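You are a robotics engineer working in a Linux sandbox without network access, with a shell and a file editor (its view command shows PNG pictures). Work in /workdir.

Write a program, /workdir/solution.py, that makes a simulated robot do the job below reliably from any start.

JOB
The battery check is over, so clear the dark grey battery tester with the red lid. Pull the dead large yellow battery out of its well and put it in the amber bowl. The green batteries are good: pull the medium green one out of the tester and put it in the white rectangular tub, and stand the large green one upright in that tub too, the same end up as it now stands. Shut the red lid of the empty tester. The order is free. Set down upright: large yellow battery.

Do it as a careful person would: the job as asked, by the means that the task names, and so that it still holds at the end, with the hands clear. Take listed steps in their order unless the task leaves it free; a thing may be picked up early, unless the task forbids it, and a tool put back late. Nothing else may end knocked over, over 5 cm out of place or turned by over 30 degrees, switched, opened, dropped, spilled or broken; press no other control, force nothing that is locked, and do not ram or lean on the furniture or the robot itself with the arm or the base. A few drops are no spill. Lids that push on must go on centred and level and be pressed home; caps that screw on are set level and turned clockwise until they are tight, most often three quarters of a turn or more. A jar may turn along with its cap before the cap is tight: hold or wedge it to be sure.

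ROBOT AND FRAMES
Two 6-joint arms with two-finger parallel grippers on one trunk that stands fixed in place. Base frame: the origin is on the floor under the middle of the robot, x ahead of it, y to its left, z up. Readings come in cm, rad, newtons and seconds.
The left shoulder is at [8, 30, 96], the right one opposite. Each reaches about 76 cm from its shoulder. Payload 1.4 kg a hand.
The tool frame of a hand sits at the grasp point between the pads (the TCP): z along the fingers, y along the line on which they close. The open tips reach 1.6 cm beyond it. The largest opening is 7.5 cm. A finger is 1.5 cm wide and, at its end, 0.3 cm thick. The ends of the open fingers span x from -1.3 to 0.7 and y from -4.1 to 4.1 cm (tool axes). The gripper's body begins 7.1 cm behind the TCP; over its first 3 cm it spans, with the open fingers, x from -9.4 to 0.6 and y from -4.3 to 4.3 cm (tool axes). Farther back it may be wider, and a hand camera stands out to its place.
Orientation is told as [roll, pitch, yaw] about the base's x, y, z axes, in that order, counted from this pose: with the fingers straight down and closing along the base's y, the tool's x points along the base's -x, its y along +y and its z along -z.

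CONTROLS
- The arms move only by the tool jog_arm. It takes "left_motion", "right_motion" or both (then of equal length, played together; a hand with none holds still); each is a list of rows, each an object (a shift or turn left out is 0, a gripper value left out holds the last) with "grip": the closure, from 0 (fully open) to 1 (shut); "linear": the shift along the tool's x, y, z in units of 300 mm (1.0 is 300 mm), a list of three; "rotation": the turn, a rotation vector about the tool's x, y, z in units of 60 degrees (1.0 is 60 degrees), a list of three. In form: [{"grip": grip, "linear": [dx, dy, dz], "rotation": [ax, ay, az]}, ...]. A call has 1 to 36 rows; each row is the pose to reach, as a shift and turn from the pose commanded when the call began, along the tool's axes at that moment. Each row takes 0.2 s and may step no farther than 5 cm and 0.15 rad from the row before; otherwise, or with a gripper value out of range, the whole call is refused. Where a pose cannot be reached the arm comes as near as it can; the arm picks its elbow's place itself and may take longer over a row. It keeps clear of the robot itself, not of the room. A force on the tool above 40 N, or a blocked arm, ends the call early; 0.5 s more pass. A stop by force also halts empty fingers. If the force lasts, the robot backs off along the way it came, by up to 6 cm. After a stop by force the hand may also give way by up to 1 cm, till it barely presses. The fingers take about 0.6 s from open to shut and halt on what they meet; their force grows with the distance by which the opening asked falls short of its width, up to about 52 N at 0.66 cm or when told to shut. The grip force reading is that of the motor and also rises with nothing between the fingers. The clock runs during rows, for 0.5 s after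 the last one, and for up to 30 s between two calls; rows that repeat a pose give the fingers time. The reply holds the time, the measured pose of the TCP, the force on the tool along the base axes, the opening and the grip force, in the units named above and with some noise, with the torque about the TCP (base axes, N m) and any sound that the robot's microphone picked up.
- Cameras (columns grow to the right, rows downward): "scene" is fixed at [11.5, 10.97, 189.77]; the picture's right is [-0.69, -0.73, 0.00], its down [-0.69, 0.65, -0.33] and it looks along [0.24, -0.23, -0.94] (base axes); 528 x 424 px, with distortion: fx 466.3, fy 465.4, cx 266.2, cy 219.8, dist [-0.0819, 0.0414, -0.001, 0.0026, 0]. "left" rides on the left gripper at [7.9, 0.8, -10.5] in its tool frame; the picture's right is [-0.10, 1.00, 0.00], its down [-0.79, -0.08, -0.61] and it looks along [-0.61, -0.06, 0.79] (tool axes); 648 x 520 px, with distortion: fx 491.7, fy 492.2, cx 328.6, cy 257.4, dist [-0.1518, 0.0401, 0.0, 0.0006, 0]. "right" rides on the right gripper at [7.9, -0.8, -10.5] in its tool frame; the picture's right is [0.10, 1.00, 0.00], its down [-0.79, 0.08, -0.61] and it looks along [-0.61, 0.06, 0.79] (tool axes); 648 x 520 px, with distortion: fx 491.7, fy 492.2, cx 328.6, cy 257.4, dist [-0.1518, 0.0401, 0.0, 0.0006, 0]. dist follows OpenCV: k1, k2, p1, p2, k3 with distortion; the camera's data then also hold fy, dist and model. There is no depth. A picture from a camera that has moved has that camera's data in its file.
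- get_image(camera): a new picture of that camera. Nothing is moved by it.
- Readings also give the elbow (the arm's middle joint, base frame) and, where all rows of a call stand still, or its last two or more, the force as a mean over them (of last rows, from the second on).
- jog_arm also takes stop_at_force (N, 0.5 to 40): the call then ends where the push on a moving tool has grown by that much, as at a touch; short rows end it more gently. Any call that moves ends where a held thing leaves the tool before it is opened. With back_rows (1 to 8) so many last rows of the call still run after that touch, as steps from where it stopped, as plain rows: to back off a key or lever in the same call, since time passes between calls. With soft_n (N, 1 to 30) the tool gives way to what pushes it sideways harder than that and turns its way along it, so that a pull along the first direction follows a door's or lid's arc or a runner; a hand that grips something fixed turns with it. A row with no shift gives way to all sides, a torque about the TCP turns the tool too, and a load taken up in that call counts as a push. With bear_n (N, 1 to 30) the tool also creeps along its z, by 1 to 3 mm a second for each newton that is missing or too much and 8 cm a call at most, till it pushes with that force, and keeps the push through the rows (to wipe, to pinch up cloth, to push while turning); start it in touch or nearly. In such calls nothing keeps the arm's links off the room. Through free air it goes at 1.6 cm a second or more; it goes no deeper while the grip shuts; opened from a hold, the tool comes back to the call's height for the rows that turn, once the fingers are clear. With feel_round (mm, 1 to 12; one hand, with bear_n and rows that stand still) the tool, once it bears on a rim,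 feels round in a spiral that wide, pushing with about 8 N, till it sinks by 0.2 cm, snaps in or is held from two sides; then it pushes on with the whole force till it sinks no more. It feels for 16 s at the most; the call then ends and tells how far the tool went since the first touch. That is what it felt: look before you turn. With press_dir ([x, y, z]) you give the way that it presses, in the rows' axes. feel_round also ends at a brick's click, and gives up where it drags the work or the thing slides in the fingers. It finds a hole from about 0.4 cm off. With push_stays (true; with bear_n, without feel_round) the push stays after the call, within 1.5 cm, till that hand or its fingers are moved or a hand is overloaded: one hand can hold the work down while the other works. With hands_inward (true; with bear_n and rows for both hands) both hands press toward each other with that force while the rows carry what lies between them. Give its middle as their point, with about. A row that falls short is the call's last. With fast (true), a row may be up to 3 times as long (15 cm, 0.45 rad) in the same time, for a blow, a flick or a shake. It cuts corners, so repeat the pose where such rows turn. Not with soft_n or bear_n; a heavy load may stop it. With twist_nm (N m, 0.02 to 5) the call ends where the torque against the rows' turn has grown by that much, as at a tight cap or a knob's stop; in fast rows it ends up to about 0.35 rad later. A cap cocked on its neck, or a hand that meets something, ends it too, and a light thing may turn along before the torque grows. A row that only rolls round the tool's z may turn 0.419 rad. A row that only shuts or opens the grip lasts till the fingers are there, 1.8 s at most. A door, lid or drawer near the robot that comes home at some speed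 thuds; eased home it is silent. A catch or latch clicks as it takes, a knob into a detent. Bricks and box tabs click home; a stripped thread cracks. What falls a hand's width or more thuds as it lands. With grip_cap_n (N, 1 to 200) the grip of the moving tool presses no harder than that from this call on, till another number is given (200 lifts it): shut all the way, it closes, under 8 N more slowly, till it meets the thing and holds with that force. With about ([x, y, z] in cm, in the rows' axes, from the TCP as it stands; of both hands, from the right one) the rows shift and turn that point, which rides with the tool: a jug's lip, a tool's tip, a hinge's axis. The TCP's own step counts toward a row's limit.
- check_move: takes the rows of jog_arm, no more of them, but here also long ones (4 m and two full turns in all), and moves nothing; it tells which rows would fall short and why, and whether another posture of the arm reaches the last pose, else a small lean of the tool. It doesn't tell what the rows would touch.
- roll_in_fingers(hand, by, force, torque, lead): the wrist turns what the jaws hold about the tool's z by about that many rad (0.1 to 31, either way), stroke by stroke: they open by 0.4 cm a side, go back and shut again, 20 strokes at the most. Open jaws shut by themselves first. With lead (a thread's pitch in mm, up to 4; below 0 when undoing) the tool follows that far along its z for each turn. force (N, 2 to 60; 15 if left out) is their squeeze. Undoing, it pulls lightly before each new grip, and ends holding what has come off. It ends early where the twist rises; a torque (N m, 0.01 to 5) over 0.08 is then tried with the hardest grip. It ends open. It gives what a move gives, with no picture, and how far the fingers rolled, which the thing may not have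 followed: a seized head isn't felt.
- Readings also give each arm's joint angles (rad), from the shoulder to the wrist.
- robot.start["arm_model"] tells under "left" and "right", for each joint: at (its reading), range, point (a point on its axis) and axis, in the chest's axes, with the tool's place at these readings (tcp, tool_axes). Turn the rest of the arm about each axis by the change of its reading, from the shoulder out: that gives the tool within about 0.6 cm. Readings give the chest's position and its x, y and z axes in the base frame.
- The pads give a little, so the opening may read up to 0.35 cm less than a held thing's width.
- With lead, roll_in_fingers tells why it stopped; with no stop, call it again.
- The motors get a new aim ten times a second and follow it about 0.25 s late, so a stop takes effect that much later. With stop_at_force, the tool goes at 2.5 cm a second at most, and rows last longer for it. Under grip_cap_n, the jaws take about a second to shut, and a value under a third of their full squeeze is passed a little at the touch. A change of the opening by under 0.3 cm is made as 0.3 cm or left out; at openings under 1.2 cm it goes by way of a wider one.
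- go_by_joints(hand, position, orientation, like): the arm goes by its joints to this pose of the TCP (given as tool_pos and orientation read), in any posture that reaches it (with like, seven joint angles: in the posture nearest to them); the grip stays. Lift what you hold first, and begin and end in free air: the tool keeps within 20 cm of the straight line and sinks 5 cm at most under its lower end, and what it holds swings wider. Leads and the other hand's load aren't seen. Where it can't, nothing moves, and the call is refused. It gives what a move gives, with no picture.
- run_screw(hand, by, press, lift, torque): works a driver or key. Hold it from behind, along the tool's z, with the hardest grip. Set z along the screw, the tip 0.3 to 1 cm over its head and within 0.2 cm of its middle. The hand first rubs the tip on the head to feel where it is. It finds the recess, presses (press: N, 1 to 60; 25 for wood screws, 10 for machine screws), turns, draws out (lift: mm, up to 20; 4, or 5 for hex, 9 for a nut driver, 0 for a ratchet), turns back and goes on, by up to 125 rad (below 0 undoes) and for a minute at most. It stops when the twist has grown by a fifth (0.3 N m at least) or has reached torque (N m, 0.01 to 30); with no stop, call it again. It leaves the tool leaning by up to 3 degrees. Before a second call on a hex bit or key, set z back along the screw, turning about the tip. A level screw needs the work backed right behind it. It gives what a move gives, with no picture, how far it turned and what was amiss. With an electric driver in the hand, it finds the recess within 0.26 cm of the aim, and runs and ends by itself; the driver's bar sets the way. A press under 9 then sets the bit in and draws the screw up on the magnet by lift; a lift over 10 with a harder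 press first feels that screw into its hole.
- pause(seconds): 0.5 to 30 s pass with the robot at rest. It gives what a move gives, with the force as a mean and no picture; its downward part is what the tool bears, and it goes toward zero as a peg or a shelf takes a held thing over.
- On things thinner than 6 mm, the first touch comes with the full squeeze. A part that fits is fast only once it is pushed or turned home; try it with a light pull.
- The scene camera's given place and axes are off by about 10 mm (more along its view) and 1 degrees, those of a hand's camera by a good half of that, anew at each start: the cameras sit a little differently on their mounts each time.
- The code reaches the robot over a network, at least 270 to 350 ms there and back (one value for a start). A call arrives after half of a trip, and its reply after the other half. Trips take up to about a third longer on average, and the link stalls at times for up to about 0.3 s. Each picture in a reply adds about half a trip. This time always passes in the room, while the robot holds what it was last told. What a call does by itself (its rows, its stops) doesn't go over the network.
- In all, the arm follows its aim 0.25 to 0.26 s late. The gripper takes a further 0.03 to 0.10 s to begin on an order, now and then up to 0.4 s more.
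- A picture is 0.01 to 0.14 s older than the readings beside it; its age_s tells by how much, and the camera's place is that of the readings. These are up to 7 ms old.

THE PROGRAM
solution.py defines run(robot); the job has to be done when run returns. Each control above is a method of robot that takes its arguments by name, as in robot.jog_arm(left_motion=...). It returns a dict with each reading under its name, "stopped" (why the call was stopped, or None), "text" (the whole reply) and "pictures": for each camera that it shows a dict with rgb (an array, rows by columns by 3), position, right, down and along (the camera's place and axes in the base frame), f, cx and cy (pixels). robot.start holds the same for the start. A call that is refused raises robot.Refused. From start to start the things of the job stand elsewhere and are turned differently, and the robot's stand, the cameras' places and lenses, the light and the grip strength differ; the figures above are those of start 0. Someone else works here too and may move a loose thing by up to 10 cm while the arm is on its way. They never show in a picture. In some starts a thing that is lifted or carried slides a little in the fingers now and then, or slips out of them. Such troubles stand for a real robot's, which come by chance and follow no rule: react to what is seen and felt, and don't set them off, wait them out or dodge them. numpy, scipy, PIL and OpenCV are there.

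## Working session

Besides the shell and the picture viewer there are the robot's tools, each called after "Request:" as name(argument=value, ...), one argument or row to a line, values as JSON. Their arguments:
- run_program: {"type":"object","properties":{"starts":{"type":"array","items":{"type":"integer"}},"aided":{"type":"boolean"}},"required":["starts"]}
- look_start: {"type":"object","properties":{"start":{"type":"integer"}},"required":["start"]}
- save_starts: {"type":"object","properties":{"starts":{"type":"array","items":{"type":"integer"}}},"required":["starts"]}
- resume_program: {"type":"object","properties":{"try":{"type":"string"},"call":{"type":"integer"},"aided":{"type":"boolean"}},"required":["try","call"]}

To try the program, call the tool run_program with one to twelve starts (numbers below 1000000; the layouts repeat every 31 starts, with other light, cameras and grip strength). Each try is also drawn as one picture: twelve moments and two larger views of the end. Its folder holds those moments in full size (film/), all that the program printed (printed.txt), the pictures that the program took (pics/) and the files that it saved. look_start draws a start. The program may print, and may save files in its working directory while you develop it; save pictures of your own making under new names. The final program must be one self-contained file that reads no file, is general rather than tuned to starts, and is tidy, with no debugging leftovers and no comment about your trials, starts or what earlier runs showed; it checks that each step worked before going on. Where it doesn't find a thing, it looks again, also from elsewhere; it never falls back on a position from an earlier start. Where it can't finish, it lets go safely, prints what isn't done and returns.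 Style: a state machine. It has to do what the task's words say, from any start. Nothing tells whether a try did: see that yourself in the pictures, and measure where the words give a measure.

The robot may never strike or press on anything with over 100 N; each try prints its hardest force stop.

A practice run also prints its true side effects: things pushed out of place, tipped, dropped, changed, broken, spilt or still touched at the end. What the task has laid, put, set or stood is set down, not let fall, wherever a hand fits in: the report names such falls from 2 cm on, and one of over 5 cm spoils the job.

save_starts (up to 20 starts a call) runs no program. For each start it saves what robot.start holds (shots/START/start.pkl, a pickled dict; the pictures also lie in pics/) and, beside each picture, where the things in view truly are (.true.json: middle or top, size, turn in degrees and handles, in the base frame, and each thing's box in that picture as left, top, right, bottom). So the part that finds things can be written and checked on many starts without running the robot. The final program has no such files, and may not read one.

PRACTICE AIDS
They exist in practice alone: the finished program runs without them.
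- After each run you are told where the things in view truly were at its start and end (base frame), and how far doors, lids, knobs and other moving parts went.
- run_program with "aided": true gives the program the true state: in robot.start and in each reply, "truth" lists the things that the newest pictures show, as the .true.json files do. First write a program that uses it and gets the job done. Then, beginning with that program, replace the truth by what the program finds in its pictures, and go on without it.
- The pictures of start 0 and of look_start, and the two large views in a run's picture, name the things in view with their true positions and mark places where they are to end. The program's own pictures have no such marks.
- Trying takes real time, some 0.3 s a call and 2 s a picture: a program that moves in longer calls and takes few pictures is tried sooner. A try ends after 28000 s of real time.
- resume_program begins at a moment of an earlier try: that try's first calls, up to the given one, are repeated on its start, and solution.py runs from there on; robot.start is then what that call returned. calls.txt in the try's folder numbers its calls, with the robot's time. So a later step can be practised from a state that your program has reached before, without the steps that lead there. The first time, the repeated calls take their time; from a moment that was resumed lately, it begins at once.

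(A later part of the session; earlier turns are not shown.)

```bash
cd /workdir && cat src/70_job.py
```

```text
# ---------------------------------------------------------------- the state machine

class Job:
    """Each state is a method that does its step, checks it and returns the next state."""

    CELL_TRIES, LID_TRIES, ROOM_TRIES, SETBACKS, SURE = 45, 6, 5, 50, 0.7
    LID_FORCES = (14, 21, 27, 33, 38)

    def __init__(self, robot):
        self.hands = [Hand(robot, side) for side in ("left", "right")]
        self.scene = Scene(robot, self.hands)
        self.cells, self.tester = self.scene.cells, self.scene.tester
        self.planner = Planner(self.hands, self.scene)
        self.hand = self.hands[0]
        self.cell = self.grasp = self.opening = self.place = self.held = None
        self.lid_shut, self.missing, self.inspected, self.tries = False, [], [], Counter()

    def run(self):
        """Go from state to state. Whatever goes wrong in one is told and leads to recovery, or at last to the end."""
        state, setbacks = self.survey, 0
        while state and setbacks < self.SETBACKS + 3:
            try:
                state = state()
            except Exception as setback:
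                print(f"{state.__name__}: {setback}")
                setbacks += 1
                state = self.recover if setbacks < self.SETBACKS else self.give_up
        left = [f"the {cell.name} is not set down {'upright ' * cell.upright}in the {cell.home}"
                for cell in self.cells if not self.scene.is_done(cell)]
        left += [] if self.lid_shut else ["the lid is not shut"]
        print("Not done: " + "; ".join(left) if left else "The job is done.")

    # ---- moves that the states share

    def clear_of(self, hand, pose):
        """A pose drawn back from this one and high enough to travel at."""
        return hand.within_reach(pose.shifted(max(0, COUNTER + 15 - pose.p[2]) * UP - 3 * heading(hand.radial(pose.p))))

    def withdraw(self, hand):
        """Lift the hand from among the things."""
        if hand.goal.p[2] < COUNTER + 9:
            hand.swing(hand.within_reach(hand.goal.shifted(5 * UP - 1.5 * ahead(hand.goal.R))), pace=1.0)
        if hand.goal.p[2] < COUNTER + 14:
            hand.swing(self.clear_of(hand, hand.goal), FULL_OPENING)

    def park(self, *hands):
        """Move hands out of the scene camera's view of the counter."""
        for hand in hands:
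            yaw = np.sign(hand.arm.base[1]) * 35 * DEG
            rest = Pose(hand.arm.base * [1, 1, 0] + 24 * heading(yaw) + (COUNTER + 17) * UP, tool_axes(yaw, 30 * DEG))
            if norm(hand.goal.p - rest.p) > 2:
                self.withdraw(hand)
                hand.swing(rest)

    def take(self, hand):
        """Make this the working hand, with the other one out of its way."""
        self.park(*[other for other in self.hands if other is not hand])
        self.hand = hand

    def nearest_hand(self, place):
        return min(self.hands, key=lambda hand: hand.distance(place))

    def first_of(self, loose):
        """The loose battery that is nearest to its home, unless it has fallen and another stands in its way."""
        cell = max(loose, key=lambda cell: self.scene.home(cell).depth(cell.pose.p))
        for other in self.scene.others(cell):
            in_the_way = on_end(other.pose) and not other.in_well and norm(other.pose.p - cell.pose.p) < 7
            if in_the_way and not on_end(cell.pose) and self.tries["room"] < self.ROOM_TRIES:
                self.tries["room"] += 1
                return other
        return cell

    def travel(self, pose):
        self.withdraw(self.hand)
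        self.hand.swing(self.clear_of(self.hand, pose), FULL_OPENING)
        self.hand.swing(pose, pace=2.0)

    def look_at(self, target, best_tilt, turn=0.0):
        """Bring the working hand to where its camera shows the target under the fingertips, tilted much as asked."""
        hand = self.hand
        self.withdraw(hand)
        tilts = np.r_[np.arange(best_tilt, 60 * DEG, 2 * DEG), np.arange(best_tilt, 0, -2 * DEG)]
        for share, tilt in product((1, 0.7, 0.4, 0), tilts):
            axes = tool_axes(hand.radial(target) + share * turn, tilt)
            eye = (COUNTER + 15.5) * UP + axes @ hand.told_mount.p
            far = (eye[2] - target[2]) * np.tan(tilt + 20 * DEG + 6 * DEG * ramp(tilt, 25 * DEG, 40 * DEG))
            pose = Pose((target - eye - far * ahead(axes)) * [1, 1, 0] + (COUNTER + 15.5) * UP, axes)
            if hand.margin(pose) > 1.6 and (self.tester.pose is None or self.tester.depth(pose.p) < -3):
                hand.swing(pose, FULL_OPENING)
                return hand.look()
        raise Setback("there is no pose to look from")

    def next_turn(self, subject, angle):
        """Count a try. Each one is made from another side than the last."""
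        self.tries[subject] += 1
        return (-angle, 0, angle)[self.tries[subject] % 3]

    def holds(self):
        return -0.55 < self.hand.width - self.cell.span(self.grasp.kind) < (0.4 if self.grasp.kind == "ends" else 0.13)

    def shut(self):
        """Close the fingers. They are opened a little and closed again while the battery sticks askew."""
        hand = self.hand
        hand.grip(0)
        for _ in range(3):
            if not self.holds() and self.cell.span(self.grasp.kind) < hand.width < FULL_OPENING - 0.5:
                hand.grip(hand.width + 0.4)
                hand.grip(0)
        if not self.holds():
            raise Setback(f"the fingers did not close on the {self.cell.name} alone")

    def see_held(self):
        """Update how the battery sits in the fingers."""
        if not self.holds():
            raise Setback(f"the {self.cell.name} is not in the fingers")
        self.held = sight_held(self.hand.look(), self.cell, self.held)

    # ---- states: getting to know the place

    def survey(self):
        """Map the counter with the scene camera."""
        scene, self.cell = self.scene, None
        self.park(*self.hands)
        scene.counter = scene.look()
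        self.missing = scene.survey(scene.counter, [scene.bowl, scene.tub, scene.tester])
        return self.look_round if scene.tester in self.missing else self.calibrate

    def look_round(self):
        """Look with the hands for what the scene camera does not show well: the tester first, as it calibrates them."""
        scene, turn = self.scene, self.next_turn("round", 15 * DEG)
        sought = [self.tester] if self.tester in self.missing else self.missing
        self.missing = [thing for thing in self.missing if thing not in sought]
        for side in (0, 15, 30, -15, -30):
            if sought:
                target = np.array([56, side, COUNTER])
                self.take(self.nearest_hand(target))
                sought = scene.survey(self.look_at(target, 25 * DEG, turn), sought)
        for thing in scene.survey(scene.counter, sought, strictness=0.75):
            if thing.pose is None:
                raise Setback(f"the {thing.NAME} was not found")
        return self.calibrate

    def calibrate(self):
        """Measure the errors of each hand against the tester."""
        scene = self.scene
        for hand in self.hands:
            if not hand.calibrated:
                self.take(hand)
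                view = self.look_at(self.tester.pose.outer(Tester.MIDDLE), 40 * DEG, self.next_turn(hand, 12 * DEG))
                hand.grip(4.2)
                hand.mount, found = fit_mount(hand, [view, hand.look()])
                if found < 0.45:
                    raise Setback("the fingers were not found in the picture")
                view.place()
                seen, found = sight_tester(view, self.tester.model(self.cells), self.tester.pose, 200)
                score, now = scene.find(scene.look(), self.tester)
                if found < 0.55 or (score > Tester.LEAST_SCORE and norm(now.p - self.tester.pose.p) > 1.5):
                    raise Setback("the tester is not where it was")
                hand.calibrate(view, seen, self.tester.pose)
                view.place()
                for cell in self.cells:
                    if cell.pose is None and not self.missing:
                        scene.spot(view, cell)
        return self.look_round if self.missing else self.choose

    def choose(self):
        """Loose batteries come first, since they may stand in the way of those in the tester."""
        todo = [cell for cell in self.cells if not self.scene.is_done(cell) and self.tries[cell] < self.CELL_TRIES]
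        self.cell = next((cell for cell in todo if cell.pose is None), None)
        if self.cell:
            return self.search
        if not todo:
            leave_lid = self.lid_shut or self.tries["lid"] >= self.LID_TRIES or any(cell.in_well for cell in self.cells)
            return self.inspect if leave_lid else self.check_lid
        loose = [cell for cell in todo if not cell.in_well]
        if loose:
            self.cell = self.first_of(loose)
            if self.cell.upright and self.cell.sure_of_ends < self.SURE and not self.scene.is_done(self.cell):
                return self.examine
        plans = [(cell, self.planner.plan(cell, self.hand)) for cell in ([self.cell] if loose else todo)]
        self.cell, grasp = min(plans, key=lambda pair: pair[1].cost if pair[1] else np.inf)
        self.tries[self.cell] += 1 if grasp else 8
        if not grasp:
            raise Setback(f"no hand can take the {self.cell.name}")
        self.take(grasp.hand)
        self.grasp = grasp
        return self.aim

    def search(self):
        """Look where the scene camera shows the battery's colour, in its well, where it was last, and all round."""
        cell, scene = self.cell, self.scene
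        turn = self.next_turn(cell, 25 * DEG)
        targets = scene.patches(cell)[:3] + [cell.last_place] * (cell.last_place is not None)
        targets += [self.tester.pose.p + [x, side * y, 0]
                    for x, y in ((-16, 8), (-10, 22), (3, 12)) for side in (-1, 1)]
        for target in targets:
            target = np.r_[target[:2], COUNTER + 2]
            hands = sorted(self.hands, key=lambda hand: hand.distance(target))
            for hand in [hand for hand, most in zip(hands, (76, 66)) if hand.distance(target) < most]:
                self.take(hand)
                view = self.look_at(target, 20 * DEG, turn)
                if cell.well is not None and self.tester.depth(target) > -2:
                    scene.check_well(view, cell)
                scene.take_stock(view)
                if cell.pose is not None:
                    return self.choose
        self.tries[cell] += 8
        raise Setback(f"the {cell.name} was not found")

    def examine(self):
        """Look at a battery that was lost from the side, until it is clear which end is which."""
        cell = self.cell
        self.tries[cell] += 1
        axis, tilt = cell.pose.R[:, 2], (45 if on_end(cell.pose) else 10) * DEG
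        views = [(hand, turn) for hand in self.hands for turn in np.array([-45, -20, 0, 20, 45]) * DEG
                 if hand is self.hand or hand.distance(cell.pose.p) < 66]
        views.sort(key=lambda view: abs(heading(view[0].radial(cell.pose.p) + view[1]) @ axis)
                   + 0.4 * (view[0] is not self.hand) + 0.1 * abs(view[1]))
        for hand, turn in views[:5]:
            if cell.sure_of_ends < self.SURE:
                self.take(hand)
                if not self.scene.see_cell(self.look_at(cell.pose.p, tilt, turn), cell, may_hide=True):
                    raise Setback(f"the {cell.name} is not where it was")
        cell.sure_of_ends = max(cell.sure_of_ends, self.SURE)
        return self.choose

    # ---- states: moving a battery

    def aim(self):
        """Look at the battery from close by; plan anew if it is not where it was thought to be."""
        cell, planned = self.cell, self.cell.pose
        self.planner.tried.append((planned.p, self.grasp))
        self.travel(self.planner.outlook(cell, self.grasp))
        if not self.scene.see_cell(self.hand.look(), cell, may_hide=True):
            raise Setback(f"the {cell.name} is not where it was")
        if has_moved(cell.pose, planned, 2 if on_end(planned) else 1, 10 * DEG):
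            self.planner.tried.pop()
            return self.choose
        self.opening = self.grasp.opening
        before = self.planner.approach(cell, self.grasp)[0]
        self.hand.move(self.hand.within_reach(before.shifted(UP - ahead(before.R))), opening=self.opening)
        return self.rake if self.grasp.kind == "rake" else self.reach

    def reach(self):
        """Line the fingers up just before the battery, then put them round it."""
        cell, hand, grasp = self.cell, self.hand, self.grasp
        before, grip = self.planner.approach(cell, grasp)
        for _ in range(4):
            hand.move(before, pace=0.6)
            hand.settle()
            planned = cell.pose
            if not self.scene.see_cell(hand.look(), cell, may_hide=True) or has_moved(cell.pose, planned, 2, 25 * DEG):
                raise Setback(f"the {cell.name} has moved")
            before, grip = self.planner.approach(cell, grasp)
            off = without(hand.pose.p - before.p, unit(grip.p - before.p))
            if abs(off @ grasp.axes[:, 1]) < 0.2 and norm(off) < 0.45:
                break
        if norm(off) > 1:
            raise Setback(f"the fingers could not be lined up with the {cell.name}")
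        hand.move(grip, pace=0.5)
        if not hand.settle(0.25):
            raise Setback("something is in the way of the fingers")
        return self.close

    def rake(self):
        """Roll or slide a fallen battery out into the open with the fingertips."""
        cell, hand, push = self.cell, self.hand, self.grasp.push
        before, touch = self.planner.approach(cell, self.grasp)
        hand.move(before, pace=0.6)
        hand.settle()
        cell.lose(cell.pose.p + push / 2)
        hand.move(touch, pace=0.3)
        hand.move(touch.shifted(push), pace=0.3)
        return self.survey

    def close(self):
        """Grip the battery; the opening tells whether it is in the fingers."""
        held = gripped(self.hand.pose.inverse() @ self.cell.pose, self.grasp.kind)
        self.cell.times_taken += 1
        self.shut()
        self.held, self.place, self.cell.set_down, self.inspected = held, None, False, []
        return self.lift

    def lift(self):
        """Draw the battery straight up, and look at how it sits in the fingers."""
        cell, hand = self.cell, self.hand
        hand.move(hand.within_reach(hand.goal.shifted(3 * UP)), pace=0.5)
        hand.settle(0.4)
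        self.see_held()
        cell.in_well = False
        return self.carry if self.place or cell.is_secure(self.held) else self.put_back

    def put_back(self):
        """Set a battery that has slid to the fingertips down where it was taken, to take it anew."""
        print(f"lift: the {self.cell.name} has slid in the fingers")
        self.let_go()
        return self.survey

    def carry(self):
        """Take the battery over its home, or over a spot from which it can be taken on better.

        The spot is chosen anew if the home has been moved or the battery has shifted in the fingers meanwhile.
        """
        cell, hand, planner, home = self.cell, self.hand, self.planner, self.scene.home(self.cell)
        self.scene.follow(home)
        cost, spot, way = self.place = planner.best_place(cell, hand, self.held, hand.goal.R)
        if spot is None:
            raise Setback(f"there is no spot for the {cell.name}")
        hand.move(*planner.route(cell, hand, self.held, planner.stance(cell, self.held, spot, way)))
        hand.settle(0.4)
        self.see_held()
        moved = spot.is_home and self.scene.follow(home)
        if not moved and planner.place_cost(cell, hand, self.held, spot, way) < cost + 3:
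            return self.lower
        self.tries[cell] += 1
        if self.tries[cell] > self.CELL_TRIES:
            raise Setback(f"the {cell.name} could not be brought over a good spot")
        return self.carry

    def lower(self):
        """Lower the battery until it rests on the floor of its spot."""
        hand, down = self.hand, self.planner.stance(self.cell, self.held, self.place.spot, self.place.way)
        hand.move(down.shifted(Planner.HOVER * UP), pace=1.0)
        hand.settle(0.25)
        if not hand.touch_down(5.6):
            raise Setback(f"the {self.cell.name} met no floor")
        if hand.pose.p[2] > down.p[2] + 2:
            raise Setback(f"the {self.cell.name} met something above the floor")
        return self.release

    def release(self):
        """Take the weight off the battery and open the fingers."""
        cell, hand = self.cell, self.hand
        pose = hand.pose @ self.held
        hand.move(hand.goal.shifted(0.5 * (hand.pose.p[2] - hand.goal.p[2]) * UP))
        self.opening = cell.release_opening(self.held)
        hand.grip(self.opening)
        cell.pose, cell.set_down, self.held = cell.released(pose), True, None
        return self.verify

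    def verify(self):
        """Look whether the battery has stayed as it was set down."""
        cell = self.cell
        view = self.look_at(cell.pose.p, 32 * DEG)
        if not self.scene.see_cell(view, cell):
            raise Setback(f"the {cell.name} did not stay as it was set down")
        return self.choose

    # ---- states: the lid

    def on_tab(self, angle, tilt, hook, above, far=6.17):
        """The pose in which the shut fingers lie on the lid's tab, far from the hinge, and reach on by hook."""
        tester = self.tester
        square = bearing(tester.pose.R[:, 0])
        axes = tool_axes(square + 0.6 * wrap(self.hand.radial(tester.pose.p) - square), tilt)
        return Pose(tester.pose.outer(tester.on_lid(angle, far)) - axes @ [0.65, 0, 1.6 - hook] + above * UP, axes)

    def steepest_tilt(self, least, angle, *place):
        """The least tilt of the tool, from this one on, at which the hand gets to a place on the tab."""
        for tilt in np.arange(least, 90 * DEG, 3 * DEG):
            if self.hand.margin(self.on_tab(angle, tilt, *place)) > 1.2:
                return tilt
        raise Setback("the lid is out of reach")

    def check_lid(self):
        """Measure the lid's angle. Until the catch has taken it, the lid rests a little ajar."""
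        tester = self.tester
        self.tries["lid"] += 1
        self.take(self.nearest_hand(tester.pose.p))
        self.scene.see_lid(self.look_at(tester.pose.outer(Tester.MIDDLE), 37 * DEG))
        self.lid_shut = tester.lid < (8 if self.hand.heard_click else 1.5) * DEG
        self.hand.heard_click = False
        if self.lid_shut or self.tries["lid"] >= self.LID_TRIES:
            return self.choose
        return self.pull_lid if tester.lid > 12 * DEG else self.press_lid

    def pull_lid(self):
        """Hook the fingers over the tab and draw the lid down along its arc."""
        hand, tester = self.hand, self.tester
        tilt = self.steepest_tilt(45 * DEG, tester.lid, 2.2, 2.5)
        low_tilt, bear = self.steepest_tilt(min(tilt, 55 * DEG), 0, 1.8, 2), 1.5 + self.tries["lid"]
        arc = [self.on_tab(share * Tester.LID_OPEN, low_tilt + share * (tilt - low_tilt), 1 + 1.2 * share,
                           -0.8 - (bear - 0.8) * share) for share in np.linspace(tester.lid / Tester.LID_OPEN, 0, 11)]
        over = self.on_tab(tester.lid, tilt, 2.2, 2.5)
        hand.swing(self.clear_of(hand, over.shifted(UP - 4 * ahead(over.R))), 0)
        hand.move(hand.within_reach(over.shifted(UP)), over, pace=1.0)
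        hand.settle(0.3)
        tester.lid = Tester.LID_AJAR
        hand.move(*arc, pace=0.6)
        return self.check_lid if hand.heard_click else self.press_lid

    def press_lid(self):
        """Line the fingertips up over the tab, then press harder and harder until the catch clicks."""
        hand, far = self.hand, 4.5 + 0.08 * self.tries["lid"]
        tilt = self.steepest_tilt(35 * DEG, 0, 0, 3, far)
        over = self.on_tab(0, tilt, 0, 3, far)
        if norm(hand.goal.p - over.p) > 7:
            hand.swing(self.clear_of(hand, over), 0)
        hand.move(over, pace=1.0)
        hand.settle(0.25)
        with suppress(Setback):
            self.scene.see_tester(hand.look())
        for force in self.LID_FORCES:
            hand.move(self.on_tab(0, tilt, 0, 1.6, far), pace=0.6)
            if hand.heard_click or not hand.settle(0.2) or not hand.press(force):
                break
        return self.check_lid

    # ---- states: ending

    def inspect(self):
        """Look once more at all that was set down."""
        scene = self.scene
        self.park(*self.hands)
        scene.survey(scene.look(), [scene.tub, scene.bowl])
        for cell in self.cells:
            if scene.is_done(cell) and cell not in self.inspected:
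                self.inspected.append(cell)
                self.take(self.nearest_hand(cell.pose.p))
                if not scene.see_cell(self.look_at(cell.pose.p, 32 * DEG), cell) or not scene.is_done(cell):
                    raise Setback(f"the {cell.name} is no longer in its place")
        return self.finish

    def finish(self):
        self.park(*self.hands)

    def let_go(self):
        """Open the fingers. A battery that they still hold is first lowered onto what is under it."""
        cell, hand = self.cell, self.hand
        if self.held is not None:
            if self.holds():
                with suppress(Setback):
                    hand.touch_down(20)
                cell.set_down = True
            cell.lose((hand.pose @ self.held).p)
            self.held = None
        elif cell and cell.pose is not None and not on_end(cell.pose) and not self.scene.is_done(cell):
            cell.lose(cell.pose.p)
        if cell and self.opening and hand.width < self.opening:
            hand.grip(self.opening)

    def recover(self):
        """Go on with a battery that is still held; otherwise get clear and take stock."""
        cell, hand = self.cell, self.hand
        if self.held is not None:
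            hand.grip(0)
            self.tries[cell] += 2
            if self.holds() and self.tries[cell] < self.CELL_TRIES:
                return self.lift
        self.let_go()
        return self.survey

    def give_up(self):
        self.let_go()
        return self.finish


def run(robot):
    Job(robot).run()
```

```bash
cd /workdir && cat src/10_geometry.py src/20_arm.py
```

```text
"""Clear the battery tester: sort the three batteries and shut the lid.

The scene camera maps the counter. The hand cameras find the batteries, guide the
grasps and check every step. Lengths are in cm, angles in rad, all in the base frame.
"""
from collections import Counter, namedtuple
from contextlib import suppress
from copy import copy
from functools import partial
from itertools import product, takewhile

import cv2
import numpy as np
from scipy.ndimage import map_coordinates
from scipy.optimize import least_squares
from scipy.spatial.transform import Rotation

UP = np.array([0.0, 0.0, 1.0])
FINGERS_DOWN = np.diag([-1.0, 1.0, -1.0])
COUNTER = 91.4
FULL_OPENING = 7.5
DEG = np.pi / 180


class Setback(Exception):
    """A step did not work as planned."""


# ---------------------------------------------------------------- geometry

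def rot(vector):
    return cv2.Rodrigues(np.array(vector, float))[0]


def rotvec(matrix):
    return Rotation.from_matrix(matrix).as_rotvec()


def norm(vector):
    return np.linalg.norm(vector, axis=-1)


def unit(vector):
    return vector / (norm(vector)[..., None] + 1e-12)


def wrap(angle):
    return (angle + np.pi) % (2 * np.pi) - np.pi


def heading(yaw):
    return np.array([np.cos(yaw), np.sin(yaw), 0.0])


def bearing(vector):
    return np.arctan2(vector[1], vector[0])


def between(start, end):
    """The shortest turn, as a rotation vector, from one direction to another."""
    normal = np.cross(start, end)
    return unit(normal) * np.arctan2(norm(normal), start @ end)


def without(vector, direction):
    return vector - (vector @ direction) * direction


def tool_axes(yaw, tilt):
    """Axes of a tool whose fingers lean by tilt from straight down toward the heading yaw."""
    return rot(yaw * UP) @ rot([0, -tilt, 0]) @ FINGERS_DOWN


def ahead(axes):
    """The level direction in which the fingers of a tool point."""
    return heading(bearing(axes[:, 2]))


class Pose(namedtuple("Pose", "p R")):
    """A place and its axes."""

    def __matmul__(self, other):
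        return Pose(self.p + self.R @ other.p, self.R @ other.R)

    def inverse(self):
        return Pose(-self.R.T @ self.p, self.R.T)

    def outer(self, points):
        return np.asarray(points, float) @ self.R.T + self.p

    def inner(self, points):
        return (np.asarray(points, float) - self.p) @ self.R

    def shifted(self, by):
        return Pose(self.p + by, self.R)

    def turned(self, by, pivot):
        turn = rot(by)
        return Pose(pivot + turn @ (self.p - pivot), turn @ self.R)

    def toward(self, other, share):
        return Pose(self.p + share * (other.p - self.p), self.R @ rot(share * rotvec(self.R.T @ other.R)))

    def steps_to(self, other, shift, turn):
        """Evenly spaced poses up to the other one, less than this shift and this turn apart."""
        count = 1 + int(max(norm(other.p - self.p) / shift, norm(rotvec(self.R.T @ other.R)) / turn))
        return [self.toward(other, step / count) for step in range(1, count + 1)]


ORIGIN = Pose(np.zeros(3), np.eye(3))


def level(place, yaw=0.0):
    return Pose(np.array(place, float), rot(yaw * UP))


# ---------------------------------------------------------------- arms

class Arm:
    """Kinematics of one arm, built from the robot's own arm model."""

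    def __init__(self, model, chest):
        real = norm(np.array(model["axis"])) > 0.5
        self.at = np.array(model["at"])[real]
        self.range = np.array(model["range"])[real]
        self.points = np.array(model["point"])[real] + chest
        self.axes = unit(np.array(model["axis"])[real])
        self.tool = Pose(np.array(model["tcp"]) + chest, rot(rotvec(np.array(model["tool_axes"]).T)))
        base, shoulder, elbow, forearm, hand, roll = self.points
        wrist = hand + self.axes[4] * ((roll - hand) @ self.axes[4])
        self.base, self.wrist = base, self.tool.inner(wrist)
        self.shoulder = norm((shoulder - base)[:2]), shoulder[2]
        self.links = norm(np.diff([shoulder, elbow, forearm, wrist], axis=0))
        self.zero = self.angles(self.tool)[0]
        self.signs = np.array([np.sign(wrap(self.angles(self.forward(self.at + step))[0] - self.zero) @ step)
                               for step in 0.01 * np.eye(6)])

    def angles(self, pose):
        upper, fore, last = self.links
        wrist = pose.outer(self.wrist)
        swing = bearing(wrist - self.base)
        out, fingers = heading(swing), pose.R[:, 2]
        pitch = np.arctan2(fingers[2], fingers @ out)
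        side = np.arcsin(np.clip(fingers[1] * out[0] - fingers[0] * out[1], -1, 1))
        far = (wrist - self.base) @ out - self.shoulder[0] - last * np.cos(pitch)
        high = wrist[2] - self.shoulder[1] - last * np.sin(pitch)
        span = np.hypot(far, high)
        bend = np.arccos(np.clip((span ** 2 - upper ** 2 - fore ** 2) / (2 * upper * fore), -1, 1))
        lift = np.arctan2(high, far) + np.arctan2(fore * np.sin(bend), upper + fore * np.cos(bend))
        across = np.cos(pitch) * UP - np.sin(pitch) * out
        roll = np.arctan2(across @ pose.R[:, 1], -across @ pose.R[:, 0])
        return np.array([swing, lift, bend, pitch - lift + bend, side, roll]), upper + fore - span

    def inverse(self, pose):
        """Joint angles for a pose, and the reach that is left over."""
        angles, spare = self.angles(pose)
        return self.at + self.signs * wrap(angles - self.zero), spare

    def forearm(self, pose):
        """Points from the elbow to the wrist."""
        swing, lift, bend = self.angles(pose)[0][:3]
        elbow = np.r_[self.base[:2], self.shoulder[1]] + self.shoulder[0] * heading(swing)
        elbow += self.links[0] * (np.cos(lift) * heading(swing) + np.sin(lift) * UP)
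        joint = elbow + self.links[1] * (np.cos(lift - bend) * heading(swing) + np.sin(lift - bend) * UP)
        return np.vstack([np.linspace(elbow, joint, 7), pose.outer(self.wrist)])

    def chain(self, joints):
        """How each link has moved from where the model has it."""
        links = [ORIGIN]
        for point, axis, turn in zip(self.points, self.axes, joints - self.at):
            links.append(links[-1] @ ORIGIN.turned(axis * turn, point))
        return links[1:]

    def forward(self, joints):
        return self.chain(joints)[-1] @ self.tool

    def skeleton(self, joints):
        return np.array([link.outer(point) for link, point in zip(self.chain(joints), self.points)])


class Hand:
    """One hand. Its poses are true ones: the readings with the measured errors taken out."""

    FRICTION = np.array([0.004, 0.013, 0.008, 0.007, 0.005, 0.005])
    STIFFNESS = np.array([8000, 8000, 8000, 1200, 1200, 1200])
    ERRORS = np.array([0.01, 0.01, 0.01, 0.05, 0.03, 0.05, 2.5, 2.5, 0.4])

    def __init__(self, robot, side):
        self.robot, self.side, self.reply = robot, side, robot.start
        self.arm = Arm(robot.start["arm_model"][side], np.array(robot.start["chest position"]))
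        self.told_mount = self.read_pose().inverse() @ camera_pose(robot.start["pictures"][side])
        self.mount = self.told_mount
        self.offsets, self.shift, self.sag = np.zeros(6), np.zeros(3), np.zeros(6)
        self.calibrated = self.heard_click = False
        self.resync()

    def read_pose(self):
        axes = Rotation.from_euler("xyz", self.reply[self.side + "_orientation"]).as_matrix()
        return Pose(np.array(self.reply[self.side + "_tool_pos"], float), axes @ FINGERS_DOWN)

    def resync(self):
        """Take the pose that is read as the one commanded, as after a call that ended early."""
        self.command = self.read_pose()
        self.joints, self.drag = self.arm.inverse(self.command)[0], np.zeros(6)

    def true(self, joints):
        return self.arm.forward(joints + self.offsets).shifted(self.shift)

    @property
    def pose(self):
        return self.true(self.arm.inverse(self.read_pose())[0])

    @property
    def goal(self):
        return self.true(self.joints)

    @property
    def width(self):
        return self.reply[self.side + "_width"]

    def body(self):
        """Centres and radii of spheres that cover the arm and the hand."""
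        pose = self.pose
        bones = self.arm.skeleton(self.solve(pose)[0] + self.offsets) + self.shift
        bones = np.insert(bones, 5, 1.9 * bones[4] - 0.9 * pose.outer(self.arm.wrist), 0)
        spheres = [(point, 4.6) for ends in zip(bones, bones[1:]) for point in np.linspace(*ends, 7)]
        return spheres + [(pose.outer(sphere[:3]), sphere[3] + 0.6) for sphere in hand_spheres(self.width)]

    def solve(self, pose):
        """Joint readings for a pose, and how far inside the arm's range it lies (cm)."""
        joints, spare = self.arm.inverse(pose.shifted(-self.shift))
        joints = joints - self.offsets
        room = min((joints - self.arm.range[:, 0]).min(), (self.arm.range[:, 1] - joints).min())
        return joints, min(spare, 20 * room)

    def margin(self, *poses):
        return min(self.solve(pose)[1] for pose in poses)

    def radial(self, point):
        return bearing(point - self.shift - self.arm.base)

    def distance(self, point):
        return norm((point - self.shift - self.arm.base)[:2])

    def within_reach(self, pose):
        """The pose, as far as is needed tilted forward if it is steep, else drawn toward the arm's base."""
        out, options = heading(self.radial(pose.p)), [pose]
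        while self.margin(pose) < 1 and len(options) < 20:
            steep = pose.R[:, 2] @ out < 0.6
            pose = pose.turned(3 * DEG * np.cross(out, UP), pose.p) if steep else pose.shifted(-out)
            options.append(pose)
        return options[np.argmax([self.margin(option) - 0.03 * count for count, option in enumerate(options)])]

    def play(self, path, opening=None):
        """Run through joint goals, leading each by the friction that it has to overcome."""
        aims = [self.command]
        for joints in path:
            self.drag = np.clip(self.drag + joints - self.joints, -self.FRICTION, self.FRICTION)
            self.joints = joints
            led = np.clip(joints + self.sag + self.drag, *(self.arm.range + [0.03, -0.03]).T)
            aims += aims[-1].steps_to(self.arm.forward(led), 4.7, 0.14)
        grip = {} if opening is None else {"grip": 1 - opening / FULL_OPENING}
        for first in range(1, len(aims), 36):
            steps = [self.command.inverse() @ aim for aim in aims[first:first + 36]]
            rows = [{"linear": list(step.p / 30), "rotation": list(rotvec(step.R) / (60 * DEG)), **grip}
                    for step in steps]
            try:
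                self.reply = self.robot.jog_arm(**{self.side + "_motion": rows})
            except self.robot.Refused as refusal:
                self.resync()
                raise Setback(f"a move was refused: {refusal}")
            self.command = aims[first + len(rows) - 1]
            self.heard_click |= "click" in self.reply["text"]
            if self.reply["stopped"] or "out of reach" in self.reply["text"]:
                self.resync()
                raise Setback(f"the {self.side} arm stopped: {self.reply['stopped'] or 'out of reach'}")

    def move(self, *poses, pace=2.0, opening=None):
        """Go in straight lines through the poses, by pace cm a row."""
        way = [self.goal]
        for pose in poses:
            way += way[-1].steps_to(pose, pace, 0.04 * pace)
        if self.margin(way[-1]) < 0 or self.margin(*way[1:]) < -2:
            raise Setback(f"a pose is beyond the {self.side} arm")
        self.play([self.solve(pose)[0] for pose in way[1:]], opening)

    def swing(self, pose, opening=None, pace=2.5):
        """Go to a pose by the joints, in free air."""
        joints, start = self.solve(pose)[0], self.goal
        rows = int(2 + max(norm(pose.p - start.p) / pace, np.abs(joints - self.joints).max() / 0.06,
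                           norm(rotvec(start.R.T @ pose.R)) / 0.08))
        self.play(list(np.linspace(self.joints, joints, rows + 1)[1:]), opening)

    def settle(self, within=0.15):
        """Take out what friction and load leave between the goal and the pose. Gives whether the way was free."""
        before = self.sag
        for _ in range(4):
            if norm(self.pose.p - self.goal.p) < within:
                break
            lead = self.drag + 0.8 * (self.joints - self.arm.inverse(self.read_pose())[0])
            self.drag = np.clip(lead, -self.FRICTION, self.FRICTION)
            self.sag = np.clip(self.sag + lead - self.drag, -0.06, 0.06)
            self.play([self.joints])
        free = norm(self.pose.p - self.goal.p) < 0.7
        self.sag = self.sag if free else before
        return free

    def grip(self, opening):
        self.play([self.joints] * 3, opening)

    def touch_down(self, most):
        """Go down in short steps until the hand no longer follows. Gives whether it met something."""
        for _ in range(int(most / 0.7)):
            high = self.pose.p[2]
            self.move(self.goal.shifted(-0.7 * UP), pace=0.35)
            if high - self.pose.p[2] < 0.25 and self.pose.p[2] - self.goal.p[2] > 0.9:
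                return True
        return False

    def press(self, force):
        """Come down softly on what is just below, bear on it with this force and ease off. Gives whether it was met.

        Each joint is led by what it will yield, so that the fingertips do not slide.
        The robot may end a hard push early, which does no harm.
        """
        start, rest = self.goal, self.joints
        levers = np.array([self.true(rest + step).p[2] - start.p[2] for step in 1e-4 * np.eye(6)]) / 1e-4
        yields = levers / self.STIFFNESS
        light = 3 / (levers @ yields)
        self.play([rest - now * yields for now in np.linspace(0, light, 7)[1:]])
        met = self.pose.p[2] > start.p[2] - 2.2
        if met:
            rows = len(self.goal.steps_to(self.true(rest - force * yields), 4.2, 0.125))
            rising = np.linspace(light, force, 1 + rows)
            with suppress(Setback):
                self.play([rest - now * yields for now in np.r_[rising[1:], force, rising[::-1]]])
        return met

    def look(self):
        picture = self.robot.get_image(camera=self.side)["pictures"][self.side]
        joints = self.arm.inverse(camera_pose(picture) @ self.told_mount.inverse())[0]
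        return HandView(picture, self, joints)

    def calibrate(self, view, seen, known):
        """Find the errors of the readings from a thing that was seen at one pose and stands at another."""
        from_tool = view.tool.inverse() @ seen

        def misfit(errors):
            now = self.arm.forward(view.joints + errors[:6]).shifted(errors[6:]) @ from_tool
            return np.r_[(now.p - known.p) / 0.1, rotvec(now.R @ known.R.T) / [0.005, 0.005, 0.03],
                         errors / self.ERRORS]

        errors = least_squares(misfit, np.zeros(9)).x
        self.offsets, self.shift, self.calibrated = errors[:6], errors[6:], True
```

```bash
cd /workdir && cat src/40_things.py
```

```text
# ---------------------------------------------------------------- the things of the job

class Cell:
    """A battery. Its pose is that of its middle, with z toward the banded end."""

    def __init__(self, name, colour, radius, length, label, well, home, upright):
        self.name, self.colour, self.radius, self.length = name, colour, radius, length
        self.label, self.well, self.home, self.upright = label, well, home, upright
        self.in_well, self.set_down, self.times_taken = well is not None, False, 0
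        self.sure_of_ends = np.inf if self.in_well else 0
        self.pose = self.last_place = None
        self.model = Model(self.parts(np.zeros(3), "bare"))
        self.rims = np.array([radius * heading(angle) + share * length * UP
                              for angle in np.arange(8) * 45 * DEG for share in (-0.5, 0, 0.5)])
        self.core = np.linspace(-UP, UP, 5) * (length / 2 - radius)

    def lose(self, place):
        self.in_well, self.pose, self.last_place, self.sure_of_ends = False, None, place, 0

    def weigh_ends(self, evidence):
        """Add up what the pictures say about which end is which, and turn the pose round if they are against it."""
        if self.sure_of_ends < 2 or evidence < 0:
            self.sure_of_ends += evidence
        if self.sure_of_ends < 0:
            self.pose, self.sure_of_ends = end_for_end(self, self.pose), -self.sure_of_ends

    def span(self, kind):
        """How far apart the fingers stay in this kind of grasp."""
        return self.length if kind == "ends" else 2 * self.radius

    def is_secure(self, held):
        """Whether the fingertips reach well past the battery's end."""
        return abs(held.inner(1.6 * UP)[2]) < self.length / 2 - 0.8

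    def release_opening(self, held):
        return FULL_OPENING if abs(held.R[1, 2]) > 0.7 else 2 * self.radius + 1.8

    def released(self, pose):
        """Where the battery comes to rest when it is let go: one that leans a little rocks onto its end."""
        axis = pose.R[:, 2]
        if abs(axis[2]) < 0.8:
            return pose.turned(between(axis, axis * [1, 1, 0]), pose.p)
        end = np.sign(axis[2]) * axis
        return Pose(pose.p + self.length / 2 * (UP - end), np.eye(3) if axis[2] > 0 else FINGERS_DOWN)

    def height(self, pose):
        """How high the middle is over the floor when the battery rests like this."""
        return self.length / 2 * abs(pose.R[2, 2]) + self.radius * norm(pose.R[:2, 2])

    def parts(self, middle, ends):
        """The label, the band above it and the metal foot."""
        foot, top = middle[2] - self.length / 2, middle[2] + self.length / 2
        return [Cylinder(self.colour, self.radius, foot + 0.04, foot + self.label, middle[:2]),
                Cylinder(ends, self.radius, foot + self.label, top - 0.15, middle[:2]),
                Cylinder(ends, self.radius - 0.03, foot, foot + 0.04, middle[:2])]


class Tester:
    """The battery tester. Its frame lies on the counter under the lid's hinge, x pointing behind it."""

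    NAME, LEAST_SCORE = "tester", 0.5
    HINGE = np.array([0, 0, 7.7])
    MIDDLE = np.array([-3, 0, 5.0])
    LID_OPEN, LID_AJAR = 100 * DEG, 4 * DEG
    BODY = [Box("dark", [-7.89, -5.97, 0], [0.38, 5.97, 1.07]),
            Box("dark", [-7.89, -5.97, 1], [-5.93, 5.97, 2.52]),
            Box("dark", [-0.4, -2.93, 1], [0.4, 2.93, 7.2]),
            Box("pale", [-7.6, -5.21, 2.52], [-5.83, 1.55, 2.54]),
            Cylinder("dark", 2.13, 1, 2.79, (-3, 3.4)),
            Cylinder("dark", 1.68, 1, 3.93, (-3, -0.8)),
            Cylinder("dark", 1.08, 1, 3.8, (-3, -4.09))]

    def __init__(self):
        self.pose, self.lid = None, self.LID_OPEN

    def lid_parts(self, angle):
        pose = Pose(self.HINGE, rot([0, angle, 0]))
        return [Box("red", [-4.56, -5.51, -0.11], [0.29, 5.51, 0.15], pose),
                Box("red", [-6.17, -1.44, -0.11], [-4.46, 1.44, 0.15], pose)]

    def on_lid(self, angle, far):
        """The point of the lid's middle line that far from the hinge, in the tester's frame."""
        return self.HINGE + far * np.array([-np.cos(angle), 0, np.sin(angle)])

    def model(self, cells, lid=None):
        held = [part for cell in cells if cell.in_well for part in cell.parts(cell.well, "plain")]
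        return Model(self.BODY + self.lid_parts(self.lid if lid is None else lid) + held)

    def blocks(self):
        """Back, front, half width and height of the base, the wells and the lid."""
        tab = self.on_lid(self.lid, 6.2)
        return [(0.4, -7.9, 6, 2.5), (0.4, -5.1, 5.5, 3.9), (max(0.4, tab[0]), min(-0.4, tab[0]), 5.5, tab[2] + 0.2)]

    def depth(self, points):
        """How far inside the base the points lie, seen from above."""
        return ([4.15, 6] - np.abs(self.pose.inner(points)[..., :2] + [3.75, 0])).min(-1)


class Tub:
    """The white rectangular tub, with its long side along x."""

    NAME, LEAST_SCORE = "tub", 0.47
    HALF = np.array([10.0, 7.0])
    HEIGHT, FLOOR, WALL = 4.0, 0.4, 0.8
    WALLS = Model([Box("plain", [-10, -7, 0], [10, -6.7, 4]), Box("plain", [-10, 6.7, 0], [10, 7, 4]),
                   Box("plain", [-10, -7, 0], [-9.7, 7, 4]), Box("plain", [9.7, -7, 0], [10, 7, 4])])

    def __init__(self):
        self.pose = None

    def spots(self):
        return self.pose.outer([[x, y, self.FLOOR] for x in (-5.5, -4, -2, 0, 2, 4, 5.5) for y in (-2.5, 0, 2.5)])

    def depth(self, points):
        """How far inside the rim the points lie, seen from above."""
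        return (self.HALF - np.abs(self.pose.inner(points)[..., :2])).min(-1)


class Bowl:
    """The shallow amber bowl."""

    NAME, LEAST_SCORE = "bowl", 0.55
    RADIUS, HEIGHT, FLOOR, WALL = 9.8, 4.5, 0.7, 2.5
    WALLS = Model([Box("plain", [4.7, -2.5, -3.2], [9.8, 2.5, -2.9], Pose(0 * UP, rot(yaw * UP) @ rot([0, -0.66, 0])))
                   for yaw in np.arange(12) * 30 * DEG])

    def __init__(self):
        self.pose = None
        self.rims = np.array([9.2 * heading(angle) + 4 * UP for angle in np.arange(16) * 22.5 * DEG])

    def spots(self):
        ring = [2 * heading(angle) for angle in np.arange(8) * 45 * DEG]
        return self.pose.outer([0 * UP] + ring) + self.FLOOR * UP

    def depth(self, points):
        """How far inside the rim the points lie, seen from above."""
        return self.RADIUS - norm(self.pose.inner(points)[..., :2])


def job_cells():
    return [Cell("large green battery", "green", 1.62, 6.1, 4.8, None, "tub", True),
            Cell("large yellow battery", "yellow", 1.62, 6.1, 4.85, np.array([-3, 3.4, 4.25]), "bowl", True),
            Cell("medium green battery", "green", 1.27, 5.0, 3.9, np.array([-3, -0.8, 4.8]), "tub", False)]


def sight_tester(view, model, guess, span):
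    """Fit the tester in a hand's picture, searching span pixels round the guess."""
    shift, _ = slide(view, model, guess, span, 4)
    turn = view.camera.R @ (np.array([-shift[1], shift[0], 0]) / view.focal[0])
    guess = guess.turned(turn, view.camera.p)
    return fit([(view, model)], guess, guess.outer(Tester.MIDDLE), spread_of([1.5] * 3, [0.08] * 3))


def lid_angle(view, tester, pose):
    """The angle at which the lid's outline meets most red edges."""
    def match(angle):
        _, pixels, normals, ranks = trace(view, tester.model([], angle), pose)
        red = (ranks == 0) & view.shows(pixels)
        inner, outer = (sample(view.maps["red"], pixels[red] + side * normals[red]) for side in (-2.5, 2.5))
        return (inner - outer).sum() / (red.sum() + 20)

    return max(np.arange(0, 101) * DEG, key=match)


def sight_cell(view, cell, guess, shifts, turns, axes=np.eye(3)):
    """Fit a battery in a hand's picture near a guess; shifts and turns (in these axes) tell how near.

    The label has to show its colour, unless a known battery is seen end on, where glare washes it out.
    """
    ray = guess.p - view.camera.p
    pixels_per_cm = view.focal[0] / norm(ray)
    labels, spread = view.label_view(cell.colour, norm(ray)), spread_of(shifts, turns, axes)
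    starts = []
    for scale in (0.86, 0.93, 1, 1.07, 1.15):
        start = guess.shifted((scale - 1) * ray)
        shift, contrast = slide(labels, cell.model, start, 1.5 * pixels_per_cm, max(2, int(pixels_per_cm / 12)))
        starts.append((contrast, start.shifted(view.camera.R[:, :2] @ shift * scale / pixels_per_cm)))
    reaches = np.maximum(3, np.round(pixels_per_cm * np.array([0.4, 0.3, 0.2, 0.14, 0.1])))
    fits = [fit([(labels, cell.model)], guess, guess.p, spread, reaches, start)
            for _, start in sorted(starts, key=lambda pair: pair[0])[-3:]]
    pose, found = max(fits, key=lambda pair: pair[1] - 0.02 * norm((pair[0].p - guess.p) @ axes / shifts) ** 2)
    end_on = cell.pose is not None and abs(unit(ray) @ pose.R[:, 2]) > 0.85
    return pose, found * (end_on or label_share(view, cell.model, pose, 0) > 0.2)


def sight_held(view, cell, held):
    """A battery's pose in the tool frame. It may have slid down, or swung round the pads, since it was last seen."""
    guesses = [held.shifted(-far * view.tool.R[2]) for far in (0, 1.4, 2.8)]
    guesses += [held.turned([0, swing * DEG, 0], 0 * UP) for swing in (-20, 20, -40, 40)]
    best, least = held, 0.45
    for guess in guesses:
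        pose, found = sight_cell(view, cell, view.tool @ guess, [0.7, 0.2, 0.7], [0.04, 0.15, 0.04], view.tool.R)
        best, least = view.tool.inverse() @ pose if found > least else best, max(least, found, 0.55)
        if found > 0.65:
            break
    return best


def stands(pose):
    return pose.R[2, 2] > 0.975


def on_end(pose):
    return abs(pose.R[2, 2]) > 0.975


def lies(pose):
    return abs(pose.R[2, 2]) < 0.25


def has_moved(pose, before, far, angle):
    return norm(pose.p - before.p) > far or pose.R[:, 2] @ before.R[:, 2] < np.cos(angle)


def sight_resting(view, cell, guess, doubt):
    """Fit a battery that stands, lies or leans within doubt cm of a guess."""
    turns = [0.02, 0.02, 0] if on_end(guess) else [0.06, 0.06, 0.25] if lies(guess) else [0.2, 0.2, 0.2]
    pose, found = sight_cell(view, cell, guess, [doubt, doubt, 0.35 if lies(guess) else 0.6], turns)
    if on_end(pose):
        pose = Pose(pose.p, np.eye(3) if stands(pose) else FINGERS_DOWN)
    return pose, found


def end_for_end(cell, pose):
    """The pose that leaves the label where it is and has the band at its other end."""
    return pose.turned(np.pi * pose.R[:, 0], pose.outer([0, 0, (cell.label - cell.length) / 2]))


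def plus_mark(view, cell, pose):
    """How clearly the ring beyond the label bears a mark in the label's colour, from 0 to 1."""
    facing = bearing(pose.inner(view.camera.p))
    heights = cell.label - cell.length / 2 + np.linspace(0.35, 0.85, 6)
    points = pose.outer([cell.radius * heading(facing + turn) + height * UP
                         for height, turn in product(heights, np.linspace(-76, 76, 39) * DEG)])
    r, g, b = (sample(layer, view.project(points)) for layer in np.moveaxis(view.image, 2, 0))
    tints, seen = (g - (r if cell.colour == "green" else b)) / (g + 12), view.sees(points)
    marks = [ring[shown] - np.percentile(ring[shown], 70)
             for ring, shown in zip(tints.reshape(6, -1), seen.reshape(6, -1)) if shown.sum() > 6]
    return ramp(np.percentile(np.concatenate(marks), 98.5), 0.07, 0.2) if marks else 0.0


def bare_edges(view, cell, pose):
    """The share of the outline of a battery's band and foot that lies on sharp edges, however faint."""
    points, pixels, normals, ranks = trace(view, cell.model, pose)
    bare = (ranks == Model.BARE) & view.sees(pose.outer(points))
    pixels, normals = pixels[bare, None], normals[bare, None]
    reach = 4.5 + 0.13 * view.focal[0] / norm(pose.p - view.camera.p)
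    across = pixels + np.arange(-reach, reach + 0.1, 0.5)[:, None] * normals
    profile = np.mean([sample(view.maps["pale"], across + along * normals @ [[0, 1], [-1, 0]])
                       for along in np.linspace(-3, 3, 5)], 0)
    slope = profile[:, 6:] - profile[:, :-6]
    sharp = np.abs(slope[:, 6:-6] - (slope[:, :-12] + slope[:, 12:]) / 2).max(1)
    return (ramp(sharp, 0.015, 0.05).sum() + 0.8 * 4) / (len(sharp) + 4)


def end_evidence(view, cell, pose):
    """How much a picture says that a battery has its band where the pose has it, and not at the other end."""
    this, other = (bare_edges(view, cell, way) + 0.5 * plus_mark(view, cell, way)
                   for way in (pose, end_for_end(cell, pose)))
    return this - other


def spot_cell(view, cell, pixel, floor):
    """Fits of a battery to a patch of its colour, the best first. Standing is likeliest, then lying, then leaning."""
    distance = norm(view.on_plane(pixel, floor + cell.radius) - view.camera.p)
    labels, pixels_per_cm = view.label_view(cell.colour, distance), view.focal[0] / distance

    def guess(tilt, yaw):
        pose = Pose(0 * UP, rot(yaw * DEG * UP) @ rot([0, tilt * DEG, 0]))
        to_middle = (cell.length - cell.label) / 2 * pose.R[:, 2]
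        label = view.on_plane(pixel, floor + cell.height(pose) - to_middle[2])
        pose = pose.shifted(label + to_middle)
        shift, contrast = slide(labels, cell.model, pose, 2 * pixels_per_cm, max(2, int(pixels_per_cm / 7)))
        shifted = view.on_plane(pixel + shift, label[2])
        return contrast, pose if shifted is None else pose.shifted(shifted - label)

    groups = [[guess(0, 0), guess(180, 0)], [guess(90, yaw) for yaw in range(0, 360, 20)],
              [guess(tilt, yaw) for tilt in (30, 55, 125) for yaw in range(0, 360, 30)]]
    sights = [sight_resting(view, cell, pose, 3) for group in groups
              for _, pose in sorted(group, key=lambda pair: pair[0])[-4:]]
    return sorted(sights, key=lambda pair: -pair[1] - 0.16 * on_end(pair[0]) - 0.1 * lies(pair[0]))


def label_share(view, model, pose, if_unseen):
    """How much of a label, the model's first part, shows its colour where the picture should show it."""
    part, eye = model.parts[0], pose.inner(view.camera.p)
    across = np.linspace(-0.8, 0.8, 7) * part.radius
    points = np.stack(np.meshgrid(across, across, np.linspace(*part.ends, 12)[1:-1]), -1).reshape(-1, 3)
    points = points[norm(points[:, :2]) < 0.85 * part.radius] + part.centre
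    pixels = view.project(pose.outer(points))
    seen = view.sees(pose.outer(points)) & (model.cast(eye, points)[1] == 0)
    return np.mean(sample(view.maps[part.colour], pixels[seen]) > 0.35) if seen.sum() > 10 else if_unseen


def blobs(view, colour, size, known):
    """Middle pixel and area of each patch of a colour, the largest first.

    Gaps and patches under size pixels across are ignored, and the known things are left out.
    """
    mask = ((view.maps[colour] > 0.4) & ~view.hidden).astype(np.uint8)
    for thing in known:
        corners = view.project(thing.pose.outer(1.15 * thing.rims)).astype(np.int32)
        cv2.fillConvexPoly(mask, cv2.convexHull(corners), 0)
    mask = cv2.morphologyEx(mask, cv2.MORPH_CLOSE, np.ones((size | 1, size | 1), np.uint8))
    _, _, stats, middles = cv2.connectedComponentsWithStats(mask)
    areas = stats[1:, cv2.CC_STAT_AREA]
    return [(middles[1 + i], areas[i]) for i in np.argsort(-areas) if areas[i] >= size ** 2]
```

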